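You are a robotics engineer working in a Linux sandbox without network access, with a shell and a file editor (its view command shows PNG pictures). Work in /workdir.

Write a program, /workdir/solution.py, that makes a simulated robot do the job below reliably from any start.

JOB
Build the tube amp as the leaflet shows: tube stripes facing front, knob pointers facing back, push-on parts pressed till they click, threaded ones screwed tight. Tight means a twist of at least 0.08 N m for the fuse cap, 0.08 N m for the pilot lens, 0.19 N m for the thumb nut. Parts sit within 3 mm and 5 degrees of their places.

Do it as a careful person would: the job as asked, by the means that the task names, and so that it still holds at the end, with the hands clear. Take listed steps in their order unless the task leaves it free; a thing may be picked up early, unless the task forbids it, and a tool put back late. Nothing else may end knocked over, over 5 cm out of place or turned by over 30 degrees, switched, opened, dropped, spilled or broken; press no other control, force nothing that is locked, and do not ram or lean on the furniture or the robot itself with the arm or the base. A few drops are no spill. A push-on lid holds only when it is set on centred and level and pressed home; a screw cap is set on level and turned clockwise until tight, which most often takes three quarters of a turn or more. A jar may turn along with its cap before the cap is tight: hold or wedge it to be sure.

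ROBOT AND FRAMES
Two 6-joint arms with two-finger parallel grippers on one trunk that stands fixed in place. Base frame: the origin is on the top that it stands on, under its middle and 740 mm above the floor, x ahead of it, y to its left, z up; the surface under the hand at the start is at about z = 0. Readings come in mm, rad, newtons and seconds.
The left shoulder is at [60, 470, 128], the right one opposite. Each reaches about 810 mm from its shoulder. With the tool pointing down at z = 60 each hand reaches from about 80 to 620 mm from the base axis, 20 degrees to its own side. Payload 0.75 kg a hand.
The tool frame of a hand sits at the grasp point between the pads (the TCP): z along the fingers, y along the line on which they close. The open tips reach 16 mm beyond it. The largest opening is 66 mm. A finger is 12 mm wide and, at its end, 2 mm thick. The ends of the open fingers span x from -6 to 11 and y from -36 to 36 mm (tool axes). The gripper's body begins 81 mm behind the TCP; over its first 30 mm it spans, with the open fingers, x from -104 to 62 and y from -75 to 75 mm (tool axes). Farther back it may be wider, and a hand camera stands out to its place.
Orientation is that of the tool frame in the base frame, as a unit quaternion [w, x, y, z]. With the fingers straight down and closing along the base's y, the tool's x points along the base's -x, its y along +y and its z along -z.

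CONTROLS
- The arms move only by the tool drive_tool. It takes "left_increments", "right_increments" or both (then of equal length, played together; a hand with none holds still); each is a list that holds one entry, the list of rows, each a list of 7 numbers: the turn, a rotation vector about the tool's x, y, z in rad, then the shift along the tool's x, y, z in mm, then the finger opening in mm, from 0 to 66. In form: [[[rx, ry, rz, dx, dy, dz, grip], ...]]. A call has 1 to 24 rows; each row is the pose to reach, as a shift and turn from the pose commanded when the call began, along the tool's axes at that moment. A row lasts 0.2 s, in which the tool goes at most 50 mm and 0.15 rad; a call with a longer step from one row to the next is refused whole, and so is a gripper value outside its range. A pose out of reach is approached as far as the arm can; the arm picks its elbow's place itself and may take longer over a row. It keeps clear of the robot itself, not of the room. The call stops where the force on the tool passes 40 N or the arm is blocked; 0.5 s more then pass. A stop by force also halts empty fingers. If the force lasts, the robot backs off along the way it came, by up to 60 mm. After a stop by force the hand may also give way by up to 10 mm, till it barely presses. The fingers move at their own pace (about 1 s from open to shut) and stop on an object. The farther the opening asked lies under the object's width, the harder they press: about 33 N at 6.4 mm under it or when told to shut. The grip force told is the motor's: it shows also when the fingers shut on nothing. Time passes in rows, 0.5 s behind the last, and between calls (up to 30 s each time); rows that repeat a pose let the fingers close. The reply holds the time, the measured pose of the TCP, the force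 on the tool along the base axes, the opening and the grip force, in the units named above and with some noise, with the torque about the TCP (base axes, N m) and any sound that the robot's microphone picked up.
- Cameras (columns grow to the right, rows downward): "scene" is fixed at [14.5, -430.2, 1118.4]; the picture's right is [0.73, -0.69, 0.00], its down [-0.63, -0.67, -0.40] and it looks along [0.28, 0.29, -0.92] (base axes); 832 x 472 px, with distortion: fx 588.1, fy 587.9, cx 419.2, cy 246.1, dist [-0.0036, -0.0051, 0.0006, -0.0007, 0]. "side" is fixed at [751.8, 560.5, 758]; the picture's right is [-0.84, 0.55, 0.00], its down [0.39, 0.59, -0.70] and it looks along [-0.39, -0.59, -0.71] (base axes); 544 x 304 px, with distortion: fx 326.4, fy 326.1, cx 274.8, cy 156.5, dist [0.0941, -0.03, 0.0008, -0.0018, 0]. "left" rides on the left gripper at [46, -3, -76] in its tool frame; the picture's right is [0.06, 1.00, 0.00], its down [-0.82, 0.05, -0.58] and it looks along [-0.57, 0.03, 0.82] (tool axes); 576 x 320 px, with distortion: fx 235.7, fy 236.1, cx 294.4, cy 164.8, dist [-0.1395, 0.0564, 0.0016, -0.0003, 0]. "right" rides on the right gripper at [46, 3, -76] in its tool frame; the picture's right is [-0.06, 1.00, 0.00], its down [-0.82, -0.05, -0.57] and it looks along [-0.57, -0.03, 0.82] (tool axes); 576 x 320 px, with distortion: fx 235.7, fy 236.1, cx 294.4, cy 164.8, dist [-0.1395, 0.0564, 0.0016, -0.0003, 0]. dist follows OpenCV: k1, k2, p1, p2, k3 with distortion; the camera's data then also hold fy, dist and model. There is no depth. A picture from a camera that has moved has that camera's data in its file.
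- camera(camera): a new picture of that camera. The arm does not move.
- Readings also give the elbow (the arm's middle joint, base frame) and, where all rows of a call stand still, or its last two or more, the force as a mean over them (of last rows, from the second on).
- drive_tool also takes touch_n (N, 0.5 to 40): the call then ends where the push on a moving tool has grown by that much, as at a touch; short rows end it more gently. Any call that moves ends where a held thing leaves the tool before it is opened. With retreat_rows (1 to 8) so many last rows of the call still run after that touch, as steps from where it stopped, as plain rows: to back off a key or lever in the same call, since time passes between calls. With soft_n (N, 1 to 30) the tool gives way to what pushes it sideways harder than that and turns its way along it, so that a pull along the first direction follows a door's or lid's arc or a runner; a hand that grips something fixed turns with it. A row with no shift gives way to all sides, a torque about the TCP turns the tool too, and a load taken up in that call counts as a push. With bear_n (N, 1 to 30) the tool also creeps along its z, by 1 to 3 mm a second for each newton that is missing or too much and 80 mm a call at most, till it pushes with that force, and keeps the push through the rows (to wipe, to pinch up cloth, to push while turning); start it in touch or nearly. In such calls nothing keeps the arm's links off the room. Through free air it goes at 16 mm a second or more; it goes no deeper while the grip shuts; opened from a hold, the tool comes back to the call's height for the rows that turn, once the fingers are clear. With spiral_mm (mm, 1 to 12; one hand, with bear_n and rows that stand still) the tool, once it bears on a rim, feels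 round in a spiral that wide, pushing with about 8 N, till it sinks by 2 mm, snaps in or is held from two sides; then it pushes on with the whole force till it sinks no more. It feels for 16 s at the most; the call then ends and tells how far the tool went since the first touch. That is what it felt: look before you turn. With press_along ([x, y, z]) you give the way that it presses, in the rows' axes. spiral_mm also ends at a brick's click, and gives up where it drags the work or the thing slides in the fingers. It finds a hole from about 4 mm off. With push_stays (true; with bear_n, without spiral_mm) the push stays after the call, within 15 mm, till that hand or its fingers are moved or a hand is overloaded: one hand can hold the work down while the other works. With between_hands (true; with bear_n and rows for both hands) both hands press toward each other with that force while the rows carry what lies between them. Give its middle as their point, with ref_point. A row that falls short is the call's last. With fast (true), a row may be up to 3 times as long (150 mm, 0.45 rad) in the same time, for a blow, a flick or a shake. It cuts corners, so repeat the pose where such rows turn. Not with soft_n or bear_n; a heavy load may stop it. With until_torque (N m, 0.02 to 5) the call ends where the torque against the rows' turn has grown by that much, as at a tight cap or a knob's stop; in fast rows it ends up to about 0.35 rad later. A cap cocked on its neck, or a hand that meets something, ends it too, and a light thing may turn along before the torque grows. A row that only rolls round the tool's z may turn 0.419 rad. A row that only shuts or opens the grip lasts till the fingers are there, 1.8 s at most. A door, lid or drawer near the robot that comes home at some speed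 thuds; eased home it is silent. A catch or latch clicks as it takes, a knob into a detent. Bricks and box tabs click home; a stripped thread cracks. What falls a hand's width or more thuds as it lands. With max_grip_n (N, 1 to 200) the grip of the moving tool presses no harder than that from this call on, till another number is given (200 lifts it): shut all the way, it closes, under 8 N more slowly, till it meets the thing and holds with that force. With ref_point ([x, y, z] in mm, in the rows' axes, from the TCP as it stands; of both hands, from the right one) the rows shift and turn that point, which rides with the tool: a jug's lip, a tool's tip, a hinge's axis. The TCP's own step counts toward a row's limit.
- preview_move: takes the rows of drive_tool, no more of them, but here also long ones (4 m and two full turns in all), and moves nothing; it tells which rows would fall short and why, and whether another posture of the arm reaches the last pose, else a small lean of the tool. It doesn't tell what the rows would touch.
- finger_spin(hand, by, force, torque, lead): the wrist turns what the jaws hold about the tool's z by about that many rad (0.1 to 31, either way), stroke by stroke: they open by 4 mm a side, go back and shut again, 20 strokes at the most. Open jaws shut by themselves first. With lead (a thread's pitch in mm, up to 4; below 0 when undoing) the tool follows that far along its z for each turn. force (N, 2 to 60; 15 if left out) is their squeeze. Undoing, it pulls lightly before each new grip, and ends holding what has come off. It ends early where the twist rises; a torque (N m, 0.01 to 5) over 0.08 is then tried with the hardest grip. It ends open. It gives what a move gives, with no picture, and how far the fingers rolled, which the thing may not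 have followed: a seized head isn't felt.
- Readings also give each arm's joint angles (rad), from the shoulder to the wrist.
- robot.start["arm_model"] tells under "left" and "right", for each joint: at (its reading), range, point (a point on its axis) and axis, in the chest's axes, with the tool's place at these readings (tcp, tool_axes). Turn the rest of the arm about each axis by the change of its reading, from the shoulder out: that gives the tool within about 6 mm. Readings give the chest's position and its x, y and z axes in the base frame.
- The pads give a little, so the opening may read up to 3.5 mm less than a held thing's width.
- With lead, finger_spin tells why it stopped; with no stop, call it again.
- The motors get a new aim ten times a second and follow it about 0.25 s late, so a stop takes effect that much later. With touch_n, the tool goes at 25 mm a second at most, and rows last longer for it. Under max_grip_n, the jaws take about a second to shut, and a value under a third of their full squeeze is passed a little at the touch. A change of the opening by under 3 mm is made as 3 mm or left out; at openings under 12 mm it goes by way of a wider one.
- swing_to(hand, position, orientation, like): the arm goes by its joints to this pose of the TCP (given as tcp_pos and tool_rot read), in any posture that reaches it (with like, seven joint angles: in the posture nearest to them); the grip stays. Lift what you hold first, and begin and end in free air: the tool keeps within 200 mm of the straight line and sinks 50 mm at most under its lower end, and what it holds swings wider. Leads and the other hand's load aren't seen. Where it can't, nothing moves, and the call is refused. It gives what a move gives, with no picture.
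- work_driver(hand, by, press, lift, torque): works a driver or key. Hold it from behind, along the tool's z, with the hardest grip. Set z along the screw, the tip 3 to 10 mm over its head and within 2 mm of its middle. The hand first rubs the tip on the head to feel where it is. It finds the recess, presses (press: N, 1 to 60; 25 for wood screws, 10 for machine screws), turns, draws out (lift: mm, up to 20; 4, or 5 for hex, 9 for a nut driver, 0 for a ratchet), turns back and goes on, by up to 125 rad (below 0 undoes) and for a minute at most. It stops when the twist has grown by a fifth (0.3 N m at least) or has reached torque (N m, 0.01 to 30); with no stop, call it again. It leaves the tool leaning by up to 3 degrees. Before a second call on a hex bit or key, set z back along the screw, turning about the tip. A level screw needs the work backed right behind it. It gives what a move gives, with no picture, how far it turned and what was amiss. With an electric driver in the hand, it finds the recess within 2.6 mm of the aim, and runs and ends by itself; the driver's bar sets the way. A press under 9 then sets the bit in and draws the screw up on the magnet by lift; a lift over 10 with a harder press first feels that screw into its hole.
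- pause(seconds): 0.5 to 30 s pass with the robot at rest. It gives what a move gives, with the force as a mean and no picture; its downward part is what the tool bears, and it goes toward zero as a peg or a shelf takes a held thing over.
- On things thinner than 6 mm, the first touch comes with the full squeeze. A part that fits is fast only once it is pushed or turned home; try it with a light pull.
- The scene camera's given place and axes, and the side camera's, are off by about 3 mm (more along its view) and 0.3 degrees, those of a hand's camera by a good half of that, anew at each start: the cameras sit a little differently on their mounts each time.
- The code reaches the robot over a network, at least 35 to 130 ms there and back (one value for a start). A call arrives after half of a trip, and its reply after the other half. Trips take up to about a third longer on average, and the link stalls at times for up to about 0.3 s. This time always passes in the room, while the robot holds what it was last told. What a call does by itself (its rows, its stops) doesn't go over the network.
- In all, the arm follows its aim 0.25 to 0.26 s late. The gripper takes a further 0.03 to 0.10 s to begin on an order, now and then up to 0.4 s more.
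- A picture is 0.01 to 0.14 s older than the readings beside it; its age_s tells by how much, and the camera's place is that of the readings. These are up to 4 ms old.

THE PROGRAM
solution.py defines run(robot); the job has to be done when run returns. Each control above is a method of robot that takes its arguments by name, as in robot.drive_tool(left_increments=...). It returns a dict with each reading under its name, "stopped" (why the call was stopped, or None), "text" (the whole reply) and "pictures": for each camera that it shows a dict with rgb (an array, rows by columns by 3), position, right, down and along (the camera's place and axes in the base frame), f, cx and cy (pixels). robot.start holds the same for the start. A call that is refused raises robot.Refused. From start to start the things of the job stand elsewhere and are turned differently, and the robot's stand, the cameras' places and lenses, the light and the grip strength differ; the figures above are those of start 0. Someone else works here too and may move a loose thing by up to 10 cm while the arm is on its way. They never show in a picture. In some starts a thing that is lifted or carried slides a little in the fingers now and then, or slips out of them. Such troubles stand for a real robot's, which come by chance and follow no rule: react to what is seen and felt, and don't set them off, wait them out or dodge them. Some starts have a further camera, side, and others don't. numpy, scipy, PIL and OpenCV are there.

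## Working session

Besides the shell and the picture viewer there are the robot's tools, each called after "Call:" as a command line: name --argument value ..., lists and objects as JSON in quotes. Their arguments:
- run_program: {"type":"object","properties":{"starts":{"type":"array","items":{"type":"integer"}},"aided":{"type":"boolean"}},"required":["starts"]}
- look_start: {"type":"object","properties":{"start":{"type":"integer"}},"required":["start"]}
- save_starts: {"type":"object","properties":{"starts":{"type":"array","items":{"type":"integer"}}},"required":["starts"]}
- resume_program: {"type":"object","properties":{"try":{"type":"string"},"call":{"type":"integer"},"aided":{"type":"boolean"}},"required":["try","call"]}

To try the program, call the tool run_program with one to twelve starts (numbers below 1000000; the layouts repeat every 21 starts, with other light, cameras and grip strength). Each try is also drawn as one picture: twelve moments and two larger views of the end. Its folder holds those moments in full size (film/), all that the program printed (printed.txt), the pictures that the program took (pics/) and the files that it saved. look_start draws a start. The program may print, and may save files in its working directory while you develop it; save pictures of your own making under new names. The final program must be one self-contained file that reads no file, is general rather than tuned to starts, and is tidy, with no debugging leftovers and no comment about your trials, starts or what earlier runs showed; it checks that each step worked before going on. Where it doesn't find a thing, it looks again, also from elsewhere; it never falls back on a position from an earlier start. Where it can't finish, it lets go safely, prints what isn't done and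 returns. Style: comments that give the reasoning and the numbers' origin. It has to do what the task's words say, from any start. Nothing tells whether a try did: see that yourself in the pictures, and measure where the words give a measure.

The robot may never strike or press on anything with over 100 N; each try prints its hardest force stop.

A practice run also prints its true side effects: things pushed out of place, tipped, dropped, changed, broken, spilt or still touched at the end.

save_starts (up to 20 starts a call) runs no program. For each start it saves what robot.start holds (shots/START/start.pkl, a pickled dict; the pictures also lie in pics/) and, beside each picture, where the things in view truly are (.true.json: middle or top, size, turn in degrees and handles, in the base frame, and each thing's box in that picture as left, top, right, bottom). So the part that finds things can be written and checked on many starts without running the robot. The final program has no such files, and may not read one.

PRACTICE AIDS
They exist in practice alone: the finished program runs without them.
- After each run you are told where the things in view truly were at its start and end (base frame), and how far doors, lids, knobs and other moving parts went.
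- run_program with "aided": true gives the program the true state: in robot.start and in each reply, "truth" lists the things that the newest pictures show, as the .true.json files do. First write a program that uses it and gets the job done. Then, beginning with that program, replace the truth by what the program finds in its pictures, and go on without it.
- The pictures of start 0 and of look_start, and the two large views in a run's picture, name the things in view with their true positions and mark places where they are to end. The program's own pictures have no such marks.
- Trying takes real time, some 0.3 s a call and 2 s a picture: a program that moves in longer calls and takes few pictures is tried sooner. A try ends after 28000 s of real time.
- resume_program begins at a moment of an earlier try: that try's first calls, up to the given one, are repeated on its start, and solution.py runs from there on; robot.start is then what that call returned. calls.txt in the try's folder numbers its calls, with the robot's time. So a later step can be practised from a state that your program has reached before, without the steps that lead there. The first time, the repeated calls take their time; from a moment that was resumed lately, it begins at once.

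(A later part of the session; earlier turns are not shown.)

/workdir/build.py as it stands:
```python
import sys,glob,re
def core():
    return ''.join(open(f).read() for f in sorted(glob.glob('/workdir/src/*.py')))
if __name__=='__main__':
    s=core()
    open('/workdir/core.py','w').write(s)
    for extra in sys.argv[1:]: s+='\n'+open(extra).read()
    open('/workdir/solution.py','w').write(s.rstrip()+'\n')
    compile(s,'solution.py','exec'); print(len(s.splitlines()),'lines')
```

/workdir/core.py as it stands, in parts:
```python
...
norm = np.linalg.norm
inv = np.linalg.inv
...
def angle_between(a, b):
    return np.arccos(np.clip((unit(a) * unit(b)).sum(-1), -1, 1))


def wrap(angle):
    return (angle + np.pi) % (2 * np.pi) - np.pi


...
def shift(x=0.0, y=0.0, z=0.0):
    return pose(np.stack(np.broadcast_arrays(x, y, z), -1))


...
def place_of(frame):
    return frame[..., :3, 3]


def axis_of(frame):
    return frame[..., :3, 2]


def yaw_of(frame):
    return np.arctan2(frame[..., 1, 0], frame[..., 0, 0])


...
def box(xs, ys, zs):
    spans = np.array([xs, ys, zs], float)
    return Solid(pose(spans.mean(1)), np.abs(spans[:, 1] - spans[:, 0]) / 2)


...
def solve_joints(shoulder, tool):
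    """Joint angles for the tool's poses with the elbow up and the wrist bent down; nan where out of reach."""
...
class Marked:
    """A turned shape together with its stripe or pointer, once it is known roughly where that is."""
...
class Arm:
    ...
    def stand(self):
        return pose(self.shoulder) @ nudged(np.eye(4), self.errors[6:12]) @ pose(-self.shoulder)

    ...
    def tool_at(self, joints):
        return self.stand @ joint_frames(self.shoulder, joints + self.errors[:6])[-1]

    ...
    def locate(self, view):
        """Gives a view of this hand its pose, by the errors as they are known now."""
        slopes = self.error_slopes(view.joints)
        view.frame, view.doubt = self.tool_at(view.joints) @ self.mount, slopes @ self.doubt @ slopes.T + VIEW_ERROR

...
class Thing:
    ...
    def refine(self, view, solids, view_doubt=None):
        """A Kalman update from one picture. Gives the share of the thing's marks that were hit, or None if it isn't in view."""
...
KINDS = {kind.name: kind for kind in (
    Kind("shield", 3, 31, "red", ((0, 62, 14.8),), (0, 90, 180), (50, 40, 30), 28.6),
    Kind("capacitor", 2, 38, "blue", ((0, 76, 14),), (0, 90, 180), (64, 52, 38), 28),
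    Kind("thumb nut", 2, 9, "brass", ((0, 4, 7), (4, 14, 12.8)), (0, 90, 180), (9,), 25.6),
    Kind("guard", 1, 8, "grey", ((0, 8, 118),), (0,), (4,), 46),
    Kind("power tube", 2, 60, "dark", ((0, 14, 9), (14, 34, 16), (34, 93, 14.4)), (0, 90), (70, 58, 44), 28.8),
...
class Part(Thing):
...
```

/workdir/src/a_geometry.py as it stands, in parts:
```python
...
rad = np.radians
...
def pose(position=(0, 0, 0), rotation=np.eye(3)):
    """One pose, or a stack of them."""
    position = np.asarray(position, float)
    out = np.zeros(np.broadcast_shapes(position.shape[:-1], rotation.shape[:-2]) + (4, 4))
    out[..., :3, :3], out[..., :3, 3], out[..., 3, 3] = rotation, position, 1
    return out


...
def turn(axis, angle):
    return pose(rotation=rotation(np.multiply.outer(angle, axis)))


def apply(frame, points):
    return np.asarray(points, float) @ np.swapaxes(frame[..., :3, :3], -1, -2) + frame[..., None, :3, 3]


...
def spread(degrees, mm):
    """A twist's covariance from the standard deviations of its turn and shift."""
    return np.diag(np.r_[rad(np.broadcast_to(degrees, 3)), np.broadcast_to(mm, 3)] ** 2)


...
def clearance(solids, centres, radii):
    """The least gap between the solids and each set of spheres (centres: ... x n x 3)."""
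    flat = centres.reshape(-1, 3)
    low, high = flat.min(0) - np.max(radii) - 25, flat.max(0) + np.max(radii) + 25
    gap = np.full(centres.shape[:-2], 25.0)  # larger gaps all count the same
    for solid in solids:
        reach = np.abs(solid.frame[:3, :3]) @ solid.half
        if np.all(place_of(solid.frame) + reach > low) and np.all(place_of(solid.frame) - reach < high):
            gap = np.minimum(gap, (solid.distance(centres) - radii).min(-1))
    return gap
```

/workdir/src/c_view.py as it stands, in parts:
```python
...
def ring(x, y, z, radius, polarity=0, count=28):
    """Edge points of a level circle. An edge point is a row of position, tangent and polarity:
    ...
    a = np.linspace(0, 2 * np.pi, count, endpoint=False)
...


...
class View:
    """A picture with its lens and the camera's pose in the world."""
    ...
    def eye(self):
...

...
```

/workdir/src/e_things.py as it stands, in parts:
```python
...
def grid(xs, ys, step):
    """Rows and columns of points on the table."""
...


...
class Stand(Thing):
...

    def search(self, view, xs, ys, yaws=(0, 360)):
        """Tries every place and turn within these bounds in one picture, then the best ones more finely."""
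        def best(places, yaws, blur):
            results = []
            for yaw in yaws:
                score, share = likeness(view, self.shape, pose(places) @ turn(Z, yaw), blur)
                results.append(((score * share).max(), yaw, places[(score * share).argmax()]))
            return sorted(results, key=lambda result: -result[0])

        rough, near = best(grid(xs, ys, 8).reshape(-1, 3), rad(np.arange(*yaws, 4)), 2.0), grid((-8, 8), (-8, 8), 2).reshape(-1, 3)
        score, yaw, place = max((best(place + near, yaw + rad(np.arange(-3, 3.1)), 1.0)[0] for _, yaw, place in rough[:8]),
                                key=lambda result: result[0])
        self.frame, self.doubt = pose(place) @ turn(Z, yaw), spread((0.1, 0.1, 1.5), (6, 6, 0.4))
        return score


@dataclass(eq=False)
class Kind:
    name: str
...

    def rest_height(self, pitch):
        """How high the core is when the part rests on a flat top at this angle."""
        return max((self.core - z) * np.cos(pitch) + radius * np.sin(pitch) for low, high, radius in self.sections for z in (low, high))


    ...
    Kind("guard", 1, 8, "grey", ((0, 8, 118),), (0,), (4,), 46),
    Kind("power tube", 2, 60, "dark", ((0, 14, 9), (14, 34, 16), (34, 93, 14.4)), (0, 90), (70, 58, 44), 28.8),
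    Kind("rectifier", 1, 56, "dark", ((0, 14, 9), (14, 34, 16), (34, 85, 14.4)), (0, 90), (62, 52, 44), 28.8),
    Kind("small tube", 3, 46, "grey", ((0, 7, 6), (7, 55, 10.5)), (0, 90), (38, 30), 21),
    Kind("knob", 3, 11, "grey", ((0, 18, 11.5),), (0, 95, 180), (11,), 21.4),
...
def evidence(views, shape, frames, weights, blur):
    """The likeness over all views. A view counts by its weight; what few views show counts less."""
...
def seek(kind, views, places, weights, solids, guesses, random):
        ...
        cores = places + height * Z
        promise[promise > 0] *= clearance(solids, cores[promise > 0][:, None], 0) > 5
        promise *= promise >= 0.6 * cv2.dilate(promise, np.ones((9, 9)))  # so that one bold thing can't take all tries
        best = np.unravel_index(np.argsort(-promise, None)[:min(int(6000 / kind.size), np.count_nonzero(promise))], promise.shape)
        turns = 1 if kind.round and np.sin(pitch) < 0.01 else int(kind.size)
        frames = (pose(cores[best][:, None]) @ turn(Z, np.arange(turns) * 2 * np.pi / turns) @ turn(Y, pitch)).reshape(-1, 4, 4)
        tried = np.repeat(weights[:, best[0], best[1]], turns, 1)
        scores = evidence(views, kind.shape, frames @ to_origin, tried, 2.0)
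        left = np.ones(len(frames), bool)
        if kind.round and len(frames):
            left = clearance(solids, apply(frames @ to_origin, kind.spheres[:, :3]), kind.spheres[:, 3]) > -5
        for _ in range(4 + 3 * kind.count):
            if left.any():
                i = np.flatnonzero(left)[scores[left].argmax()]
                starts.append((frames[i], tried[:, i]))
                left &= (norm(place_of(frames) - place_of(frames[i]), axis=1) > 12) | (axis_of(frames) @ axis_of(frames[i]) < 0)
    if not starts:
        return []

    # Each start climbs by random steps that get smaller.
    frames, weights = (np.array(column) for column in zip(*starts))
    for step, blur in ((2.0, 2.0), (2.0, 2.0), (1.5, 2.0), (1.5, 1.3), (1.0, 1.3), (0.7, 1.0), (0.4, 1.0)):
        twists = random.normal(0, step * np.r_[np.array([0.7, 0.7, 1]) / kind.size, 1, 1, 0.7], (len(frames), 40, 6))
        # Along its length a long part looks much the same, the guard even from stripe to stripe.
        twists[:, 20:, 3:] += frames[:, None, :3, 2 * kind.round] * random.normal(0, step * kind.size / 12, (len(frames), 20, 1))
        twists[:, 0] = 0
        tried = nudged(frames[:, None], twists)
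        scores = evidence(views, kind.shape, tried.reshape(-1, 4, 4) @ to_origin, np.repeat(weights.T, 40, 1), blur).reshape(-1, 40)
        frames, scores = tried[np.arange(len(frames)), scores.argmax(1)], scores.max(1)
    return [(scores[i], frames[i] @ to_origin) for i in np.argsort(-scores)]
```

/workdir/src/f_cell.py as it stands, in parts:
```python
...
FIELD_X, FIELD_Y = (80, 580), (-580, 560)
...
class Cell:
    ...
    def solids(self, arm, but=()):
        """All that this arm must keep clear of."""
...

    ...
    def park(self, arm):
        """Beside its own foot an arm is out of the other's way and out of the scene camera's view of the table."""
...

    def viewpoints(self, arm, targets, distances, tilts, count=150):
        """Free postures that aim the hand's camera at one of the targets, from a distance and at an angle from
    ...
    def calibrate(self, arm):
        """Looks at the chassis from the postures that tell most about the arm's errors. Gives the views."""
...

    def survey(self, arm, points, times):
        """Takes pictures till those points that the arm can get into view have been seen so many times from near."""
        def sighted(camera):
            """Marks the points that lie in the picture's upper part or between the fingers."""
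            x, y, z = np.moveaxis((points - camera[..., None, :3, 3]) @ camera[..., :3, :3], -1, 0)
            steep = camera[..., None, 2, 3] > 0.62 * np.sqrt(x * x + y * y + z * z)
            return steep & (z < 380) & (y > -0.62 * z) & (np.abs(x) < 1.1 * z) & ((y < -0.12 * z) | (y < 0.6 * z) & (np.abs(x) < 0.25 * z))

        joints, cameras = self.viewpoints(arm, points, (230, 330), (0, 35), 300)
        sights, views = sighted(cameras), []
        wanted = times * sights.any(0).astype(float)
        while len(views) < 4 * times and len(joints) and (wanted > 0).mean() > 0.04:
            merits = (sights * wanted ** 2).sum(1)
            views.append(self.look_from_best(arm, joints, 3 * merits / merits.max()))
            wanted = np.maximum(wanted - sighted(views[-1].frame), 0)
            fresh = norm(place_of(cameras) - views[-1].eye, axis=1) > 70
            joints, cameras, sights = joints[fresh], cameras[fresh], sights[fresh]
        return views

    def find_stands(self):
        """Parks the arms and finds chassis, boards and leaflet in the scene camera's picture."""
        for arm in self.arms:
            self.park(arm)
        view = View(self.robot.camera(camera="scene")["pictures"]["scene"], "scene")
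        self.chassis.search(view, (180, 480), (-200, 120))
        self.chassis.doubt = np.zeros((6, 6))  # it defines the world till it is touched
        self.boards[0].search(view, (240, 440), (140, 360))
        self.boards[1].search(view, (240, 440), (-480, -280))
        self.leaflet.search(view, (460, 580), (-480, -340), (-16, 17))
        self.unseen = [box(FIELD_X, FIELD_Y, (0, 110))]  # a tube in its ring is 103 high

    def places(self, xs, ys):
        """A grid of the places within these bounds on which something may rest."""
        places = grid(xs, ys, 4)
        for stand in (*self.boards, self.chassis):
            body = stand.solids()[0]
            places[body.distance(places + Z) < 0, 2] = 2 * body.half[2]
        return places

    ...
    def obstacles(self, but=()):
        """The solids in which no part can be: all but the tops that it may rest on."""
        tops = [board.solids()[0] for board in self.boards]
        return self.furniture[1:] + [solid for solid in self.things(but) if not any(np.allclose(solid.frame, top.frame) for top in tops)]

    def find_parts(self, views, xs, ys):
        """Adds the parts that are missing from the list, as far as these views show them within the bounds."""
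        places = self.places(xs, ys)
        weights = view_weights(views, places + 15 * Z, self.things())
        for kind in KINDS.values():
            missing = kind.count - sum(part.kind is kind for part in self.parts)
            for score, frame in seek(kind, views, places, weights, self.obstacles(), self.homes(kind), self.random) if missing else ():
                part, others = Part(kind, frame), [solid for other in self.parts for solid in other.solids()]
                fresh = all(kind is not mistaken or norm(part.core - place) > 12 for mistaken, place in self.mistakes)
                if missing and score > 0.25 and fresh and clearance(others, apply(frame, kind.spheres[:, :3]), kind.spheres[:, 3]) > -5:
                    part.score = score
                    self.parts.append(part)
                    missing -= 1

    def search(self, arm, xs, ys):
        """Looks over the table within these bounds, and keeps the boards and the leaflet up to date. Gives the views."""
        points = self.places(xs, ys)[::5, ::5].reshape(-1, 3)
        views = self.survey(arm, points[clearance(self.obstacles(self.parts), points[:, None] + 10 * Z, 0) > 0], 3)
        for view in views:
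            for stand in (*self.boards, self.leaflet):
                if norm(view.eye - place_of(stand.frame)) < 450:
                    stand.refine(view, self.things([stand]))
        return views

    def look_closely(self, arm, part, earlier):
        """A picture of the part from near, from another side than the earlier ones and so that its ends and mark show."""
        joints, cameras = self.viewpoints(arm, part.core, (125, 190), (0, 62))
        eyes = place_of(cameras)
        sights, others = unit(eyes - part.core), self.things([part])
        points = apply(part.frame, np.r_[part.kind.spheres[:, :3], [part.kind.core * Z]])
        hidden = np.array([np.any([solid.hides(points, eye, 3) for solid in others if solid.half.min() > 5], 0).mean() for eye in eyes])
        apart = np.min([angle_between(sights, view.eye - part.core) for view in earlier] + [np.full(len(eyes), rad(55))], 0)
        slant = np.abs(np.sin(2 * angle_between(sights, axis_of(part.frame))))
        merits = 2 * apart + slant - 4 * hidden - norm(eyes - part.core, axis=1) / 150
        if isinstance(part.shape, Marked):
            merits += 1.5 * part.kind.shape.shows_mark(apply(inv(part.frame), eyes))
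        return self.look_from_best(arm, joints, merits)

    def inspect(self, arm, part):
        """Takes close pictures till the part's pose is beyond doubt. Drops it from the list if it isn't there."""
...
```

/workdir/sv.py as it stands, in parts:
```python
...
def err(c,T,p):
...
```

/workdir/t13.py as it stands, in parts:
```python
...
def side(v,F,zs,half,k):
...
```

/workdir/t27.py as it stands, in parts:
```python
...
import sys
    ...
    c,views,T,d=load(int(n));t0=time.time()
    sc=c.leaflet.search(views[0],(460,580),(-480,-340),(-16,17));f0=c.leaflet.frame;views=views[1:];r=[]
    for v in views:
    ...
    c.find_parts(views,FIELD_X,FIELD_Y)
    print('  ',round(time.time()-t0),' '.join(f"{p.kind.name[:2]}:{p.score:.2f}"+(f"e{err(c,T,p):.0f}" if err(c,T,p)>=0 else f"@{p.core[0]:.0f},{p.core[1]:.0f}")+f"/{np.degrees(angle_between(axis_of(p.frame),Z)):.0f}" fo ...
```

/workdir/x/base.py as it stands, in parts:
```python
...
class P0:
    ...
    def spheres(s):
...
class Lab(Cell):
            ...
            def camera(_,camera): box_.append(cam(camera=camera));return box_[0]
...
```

```bash
cd /workdir && python3 - <<'E'
s=open('src/e_things.py').read()
a=s.index('    def search(self, view, xs');b=s.index('@dataclass(eq=False)\nclass Kind')
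s=s[:a]+'''    def search(self, views, xs, ys, yaws=(0, 360)):
        """Tries every place and turn within these bounds, then the best ones more finely."""
        def best(places, yaws, blur):
            results = []
            for yaw in yaws:
                scores = evidence(views, self.shape, pose(places) @ turn(Z, yaw), np.ones((len(views), len(places))), blur)
                results.append((scores.max(), yaw, places[scores.argmax()]))
            return sorted(results, key=lambda result: -result[0])

        rough, near = best(grid(xs, ys, 8).reshape(-1, 3), rad(np.arange(*yaws, 4)), 2.0), grid((-8, 8), (-8, 8), 2).reshape(-1, 3)
        score, yaw, place = max((best(place + near, yaw + rad(np.arange(-3, 3.1)), 1.0)[0] for _, yaw, place in rough[:8]),
                                key=lambda result: result[0])
        self.frame, self.doubt = pose(place) @ turn(Z, yaw), spread((0.1, 0.1, 1.5), (6, 6, 0.4))
        return score


'''+s[b:]
l1=s.index('    Kind("power tube"');l2=s.index('    Kind("rectifier"');l3=s.index('    Kind("small tube"')
s=s[:l1]+s[l2:l3]+s[l1:l2]+s[l3:]
s=s.replace('''    def rest_height(self, pitch):''','''    def fits_among(self, solids, frames, slack):
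        """Whether a part in these poses is clear of the solids, but for a stem that may stand in a ring."""
        bulk = self.spheres[self.spheres[:, 2] > self.sections[0][1]] if len(self.sections) > 1 else self.spheres
        return clearance(solids, apply(frames, bulk[:, :3]), bulk[:, 3]) > -slack

    def rest_height(self, pitch):''')
s=s.replace('''        left = np.ones(len(frames), bool)
        if kind.round and len(frames):
            left = clearance(solids, apply(frames @ to_origin, kind.spheres[:, :3]), kind.spheres[:, 3]) > -5
''','''        left = kind.fits_among(solids, frames @ to_origin, 6 if kind.round else 30)
''')
s=s.replace('''        frames, scores = tried[np.arange(len(frames))''','''        scores -= ~kind.fits_among(solids, tried @ to_origin, 4)
        frames, scores = tried[np.arange(len(frames))''')
open('src/e_things.py','w').write(s)
s=open('src/a_geometry.py').read()
s=s.replace("low, high = flat.min(0) - np.max(radii) - 25, flat.max(0) + np.max(radii) + 25","low, high = flat.min(0, initial=1e9) - np.max(radii) - 25, flat.max(0, initial=-1e9) + np.max(radii) + 25")
open('src/a_geometry.py','w').write(s)
s=open('src/f_cell.py').read()
s=s.replace("clearance(others, apply(frame, kind.spheres[:, :3]), kind.spheres[:, 3]) > -5","kind.fits_among(others, frame, 5)")
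s=s.replace('''        view = View(self.robot.camera(camera="scene")["pictures"]["scene"], "scene")
''','''        view = [View(self.robot.camera(camera="scene")["pictures"]["scene"], "scene")]
''')
open('src/f_cell.py','w').write(s)
s=open('t27.py').read()
s=s.replace("c.leaflet.search(views[0],","c.leaflet.search([v for v in views if v.camera=='right' and v.eye[1]<-150],")
s=s.replace("if err(c,T,p)>=0 else","if 20>err(c,T,p)>=0 else")
open('t27.py','w').write(s)
E
python3 build.py;  (python3 t27.py 1 2 4 6 7 > v/o1.txt 2>&1 &  python3 t27.py 12 13 14 18 >v/o2.txt 2>&1; wait); cat v/o1.txt v/o2.txt | sed -E 's/(sh|ca|gu|kn):0\.[6-9][0-9]e[0-9]\/[0-9]+ //g'
```

```text
1337 lines
start 1 leaflet 0.62 [ 518.53 -413.11    0.4 ] 0.0 [1.  0.7 1.  1. ]
   37 th:0.62@135,-308/12 th:0.60@361,-390/4 re:0.48e2/2 po:0.57e1/1 po:0.46e3/1 sm:0.52e0/1 sm:0.51e1/4 sm:0.49e2/6 pi:0.78@439,-376/14 fu:0.36@127,-204/173
start 2 leaflet 0.6 [ 508.89 -412.03    0.38] 0.2 [0.9 0.9 1.  1.  0.9 1.  1. ]
   40 th:0.75@333,-375/18 th:0.73@246,-349/5 re:0.53e1/1 po:0.61e2/3 po:0.39e1/90 sm:0.53e1/2 sm:0.48e3/4 sm:0.47e1/1 pi:0.56@410,-342/78 fu:0.40@491,-359/90
start 4 leaflet 0.61 [ 501.11 -424.82    0.22] 0.9 [0.9 1.  1.  1.  0.9 1.  1.  0.9]
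   37 ca:0.43e3/1 th:0.74@337,-383/9 th:0.68@267,-385/3 re:0.48e6/92 po:0.58e3/2 po:0.54e2/2 sm:0.54e4/7 sm:0.53e3/0 sm:0.51e3/2 pi:0.57@406,-406/168 fu:0.50@484,-296/176
start 6 leaflet 0.47 [ 510.96 -419.42    0.85] 0.2 [1. 1. 1. 1. 1. 1.]
   40 th:0.65@336,-383/14 th:0.58@267,-396/5 re:0.40e2/1 po:0.56e1/1 po:0.53e1/2 sm:0.57e1/1 sm:0.52e3/2 sm:0.51e2/1 pi:0.55@406,-410/169 fu:0.40@463,-378/91
start 7 leaflet 0.53 [ 512.93 -415.22    0.18] 0.2 [1. 1. 1. 1.]
   37 ca:0.45e3/0 th:0.77@146,-336/5 th:0.75@414,-300/11 re:0.50e2/1 po:0.60e0/3 po:0.46e2/2 sm:0.55e1/2 sm:0.52e2/3 sm:0.52e1/4 pi:0.46@382,-370/174 fu:0.52@499,-391/170
start 12 leaflet 0.41 [ 508.35 -400.87    0.91] -0.9 [0.9 1.  1.  1.  0.8 0.8 0.8]
   34 th:0.78@125,-322/6 th:0.67@331,-418/5 re:0.42e3/1 po:0.54e2/2 po:0.53e3/4 sm:0.47e2/6 sm:0.46e3/1 sm:0.45e3/4 pi:0.76@436,-389/4 fu:0.45@407,-323/92
start 13 leaflet 0.56 [ 517.22 -416.08    0.64] 0.2 [1.  1.  0.9 1.  1.  1.  0.9]
   38 th:0.77@386,-388/7 th:0.73@180,-297/3 re:0.43e2/1 po:0.56e0/1 po:0.55e1/3 sm:0.40e2/1 sm:0.38e2/0 sm:0.31@387,123/6 pi:0.79@328,-378/5 fu:0.46@249,248/3
start 14 leaflet 0.69 [ 494.44 -414.41    0.22] -4.6 [1. 1. 1. 1. 1. 1.]
   38 th:0.80@365,-281/11 th:0.56@261,-379/11 re:0.39e2/3 po:0.58e2/1 po:0.50e2/2 sm:0.50e4/3 sm:0.45e3/7 sm:0.43e2/3 pi:0.73@425,-351/13 fu:0.50@346,-394/86
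start 18 leaflet 0.65 [ 513.2  -416.64    0.45] 0.2 [1.  1.  1.  1.  0.9 1.  1. ]
   38 th:0.74@328,-390/16 th:0.73@178,-298/4 re:0.50e2/3 po:0.56e1/2 po:0.53e2/3 sm:0.53e1/2 sm:0.50e1/1 sm:0.47e2/4 pi:0.76@448,-390/13 fu:0.46@376,-408/87
```

```bash
cd /workdir && df -h . | tail -1; du -sh runs; ls runs/022_start2 runs/022_start2/pics | head -20; ls runs/022_start2/pics | wc -l; head -5 runs/022_start2/calls.txt; cat runs/022_start2/pics/$(ls runs/022_start2/pics | grep json | head -1) | head -c 700
```

```text
/dev/vda        252G  2.8G   79G   4% /
1.1G	runs
runs/022_start2:
calls.txt
film
film.png
pics
printed.txt
solution.py
survey.pkl

runs/022_start2/pics:
000_left.json
000_left.png
000_right.json
000_right.png
000_scene.json
000_scene.png
000_side.json
000_side.png
005_scene.json
005_scene.png
86
1 3.6 s drive_tool
2 8.3 s drive_tool
3 9.1 s drive_tool
4 9.3 s camera
5 18.1 s drive_tool
{"position": [296.0, 238.5, 323.7], "right": [-0.0582, 0.9983, 0.0048], "down": [0.8221, 0.0452, 0.5676], "along": [0.5663, 0.037, -0.8233], "f": 235.7, "cx": 294.4, "cy": 164.8, "fy": 236.1, "dist": [-0.1395, 0.0564, 0.0016, -0.0003, 0], "model": "radial", "age_s": 0.022}
```

```bash
cd /workdir && cat > x/dev.py <<'E'


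# ---- development wrapper: logs pictures, calls and state
import pickle,time,sys,os,json,traceback,builtins
np.set_printoptions(precision=1,suppress=True,linewidth=220)
LOG=[];SNAP=[];TR=open('trace.txt','w') if __name__!='core' else sys.stdout;DEV={}
TNAMES={'tube shield':'shield','filter capacitor':'capacitor','power tube':'power tube','rectifier tube':'rectifier','small tube':'small tube','amp knob':'knob','tube guard':'guard'}
def trace(*a): print(f"[{DEV['robot'].n}]",*a,file=TR,flush=True)
def things(r):
    t=r.get('truth');return t if isinstance(t,list) or t is None else t['things']
def extra(r):
    L=[l for l in r['text'].split('\n') if not l.startswith(('left_','right_','time','chest','truth','stops so')) and 'joints allow' not in l]
    return ' | '.join(l[:300].split('; the commanded')[0] for l in L if l.strip())
def stack(): return '>'.join(f.name for f in traceback.extract_stack() if f.filename==stack.__code__.co_filename and f.name not in('stack','call','run','wrapped','drive','follow','glide','<lambda>','run0','<module>','logged_look'))
class Logged:
    def __init__(s,robot): s.r=robot;s.start=robot.start;s.n=0;s.last=robot.start;s.truth=things(robot.start);DEV['robot']=s
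    def __getattr__(s,name):
        f=getattr(s.r,name)
        if name=='Refused': return f
        def call(**kw):
            r=f(**kw);s.n+=1;s.truth=things(r) or s.truth
            if name!='camera':
                s.last=r;h='left' if 'left_increments' in kw else 'right';o={k:(np.round(v,2).tolist() if isinstance(v,list) else v) for k,v in kw.items() if 'increments' not in k}
                a=DEV['cell'].arms[h=='right'] if 'cell' in DEV else None;rows=kw.get(h+'_increments',[[]])[0]
                q=r[h+'_tool_rot'];R=Rotation.from_quat([*q[1:],q[0]]).as_matrix();T=a.tool_at(solve_joints(a.shoulder,pose(r[h+'_tcp_pos'],R))) if a else np.eye(4)
                if a and a.__dict__.get('errors') is not None and DEV['cell'].chassis.frame is not None: T=inv(DEV['cell'].chassis.frame)@T
                trace('   ',h[0],stack()[-48:],len(rows),o or '',f"t{r['time']:.0f} p{place_of(T)} w{r[h+'_width']} F{np.array(r[h+'_ft_force'])} Tz{np.dot(r[h+'_wrist_torque'],R[:,2]):.2f}",extra(r))
            return r
        return call
def state(c):
    return dict(call=DEV['robot'].n,arms=[{k:np.copy(getattr(a,k)) for k in('errors','doubt','friction','opening','nominal_mount','shoulder')} for a in c.arms],
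      stands=[(s.frame,s.doubt) for s in(c.chassis,*c.boards,c.leaflet)],unseen=bool(c.unseen),
      parts=[dict(kind=p.kind.name,frame=p.frame,doubt=p.doubt.copy(),hold=p.hold,seat=p.seat,marked=isinstance(p.shape,Marked)) for p in c.parts])
def restore(c,st):
    for a,d in zip(c.arms,st['arms']):
        for k,v in d.items(): setattr(a,k,v if v.ndim else float(v))
    for s,(f,d) in zip((c.chassis,*c.boards,c.leaflet),st['stands']): s.frame,s.doubt=f,d
    c.parts=[];c.unseen=[]
    for d in st['parts']:
        p=Part(KINDS[d['kind']],d['frame']);p.doubt,p.hold,p.seat=d['doubt'],d['hold'],d['seat'];c.parts.append(p)
        if d['marked']: p.shape=Marked(p.kind.shape)
_look=Cell.look
def logged_look(c,arm):
    v=_look(c,arm);LOG.append(dict(state(c),side=arm.side,frame=v.frame,vdoubt=v.doubt,joints=v.joints,tracked=v.tracked,width=arm.width,tool=arm.tool,tag=stack(),truth=DEV['robot'].truth))
    trace('  look',arm.side[0],stack()[-60:],'tracked' if v.tracked else '');return v
Cell.look=logged_look
_init=Cell.__init__
def _i(c,robot): _init(c,robot);DEV['cell']=c
Cell.__init__=_i
def truth_of(p,frame=None):
    c=DEV['cell'];T=DEV['robot'].truth
    if not T: return ''
    DEV['tc']=tc=([t for t in T if t['name']=='amp chassis'] or [DEV.get('tc')])[0]
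    if tc is None: return ''
    g=c.chassis.frame@inv(shift(*tc['centre'][:2])@turn(Z,rad(tc['yaw']))@shift(0,1));f=inv(g)@(p.frame if frame is None else frame)
    mid=apply(f,[[0,0,p.kind.height/2]])[0];ts=sorted([t for t in T if TNAMES.get(t['name'])==p.kind.name],key=lambda t:norm(mid-t['centre']))
    if not ts or norm(mid-ts[0]['centre'])>60: return ''
    t=ts[0];return f"TRUE-est {t['centre']-mid} tilt {t['tilt']}/{np.degrees(angle_between(axis_of(f),Z)):.0f}"+(f" yaw {np.degrees(wrap(rad(t['yaw'])-yaw_of(f))):.0f}" if p.marked or not p.kind.round else '')
def describe(p): return f"{p.kind.name}@{p.core.round()} ax{(axis_of(p.frame)*100).round()}"
def dump(): pickle.dump(dict(log=LOG,snap=SNAP,start={k:x for k,x in DEV['robot'].start.items() if k!='pictures'}),open('log.pkl','wb'))
E
python3 - <<'E'
s=open('/workdir/src/f_cell.py').read()
a=s.index('    def find_stands(');b=s.index('    def places(')
s=s[:a]+'''    def get_to_know(self):
        """Finds chassis and boards in the scene camera's picture, learns the arms' errors and finds the parts."""
        for arm in self.arms:
            self.park(arm)
        scene = [View(self.robot.camera(camera="scene")["pictures"]["scene"], "scene")]
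        self.chassis.search(scene, (180, 480), (-200, 120))
        self.chassis.doubt = np.zeros((6, 6))  # it defines the world till it is touched
        self.boards[0].search(scene, (240, 440), (140, 360))
        self.boards[1].search(scene, (240, 440), (-480, -280))
        self.unseen[0] = box(FIELD_X, FIELD_Y, (0, 110))  # a tube in its ring is 103 high
        views = []
        for arm, ys in zip(self.arms, ((20, FIELD_Y[1]), (FIELD_Y[0], -20))):
            fresh = self.calibrate(arm) + self.survey(arm, FIELD_X, ys)
            self.park(arm)
            for view in fresh:
                arm.locate(view)
            views += fresh
        self.leaflet.search([view for view in views if view.eye[1] < -150], (460, 580), (-480, -340), (-16, 17))
        self.find_parts(views, FIELD_X, FIELD_Y)
        self.unseen = []

'''+s[b:]
a=s.index('    def search(self, arm, xs, ys)');b=s.index('    def look_closely')
s=s[:a]+s[b:]
s=s.replace('''        places = self.places(xs, ys)
        weights =''','''        for stand in (*self.boards, self.leaflet):
            for view in views:
                if norm(view.eye - place_of(stand.frame)) < 450:
                    stand.refine(view, self.things([stand]))
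        places = self.places(xs, ys)
        weights =''')
s=s.replace('''    def survey(self, arm, points, times):
        """Takes pictures till those points that the arm can get into view have been seen so many times from near."""
''','''    def survey(self, arm, xs, ys, times=3):
        """Takes pictures till the table within these bounds has been seen so many times from near, as far as the arm can."""
''')
s=s.replace('''        joints, cameras = self.viewpoints(arm, points, (230, 330), (0, 35), 300)
''','''        points = self.places(xs, ys)[::5, ::5].reshape(-1, 3)
        points = points[clearance(self.obstacles(self.parts), points[:, None] + 10 * Z, 0) > 0]
        joints, cameras = self.viewpoints(arm, points, (210, 310), (0, 35), 300)
''')
s=s.replace("while len(views) < 4 * times and","while len(views) < 5 * times and")
s=s.replace('''        tops = [board.solids()[0] for board in self.boards]
        return self.furniture[1:] + [solid for solid in self.things(but) if not any(np.allclose(solid.frame, top.frame) for top in tops)]
''','''        fittings = [solid for board in self.boards for solid in board.solids()[1:]]
        return self.furniture[1:] + fittings + self.things([*but, *self.boards])
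''')
open('/workdir/src/f_cell.py','w').write(s)
E
cat > x/s2.py <<'E'
def run(robot):
    robot=Logged(robot);c=Cell(robot);t=time.time()
    try:
        c.get_to_know();SNAP.append(state(c));print('views',len(LOG),'t',round(time.time()-t),'parts',len(c.parts))
        for p in sorted(c.parts,key=lambda p:(p.core[1]>0,p.kind.name)):
            arm=c.arms[int(p.core[1]<0)];other=c.arms[int(p.core[1]>=0)];c.park(other);before=describe(p);n=len(LOG)
            if p.kind.name in('small tube','knob') and sum(q.kind is p.kind and hasattr(q,'log') for q in c.parts)>0: continue
            try: c.inspect(arm,p);ok='ok'
            except Trouble as e: ok=str(e);print(before,ok)
            trace('INSPECT',n,before,f'{p.score:.2f}','->',describe(p),ok,[np.round(np.array(x,float)*100) for x in getattr(p,'log',[])],truth_of(p))
        SNAP.append(state(c));print(round(time.time()-t))
    finally: dump()
E
python3 build.py x/dev.py x/s2.py
```

```text
1416 lines
```

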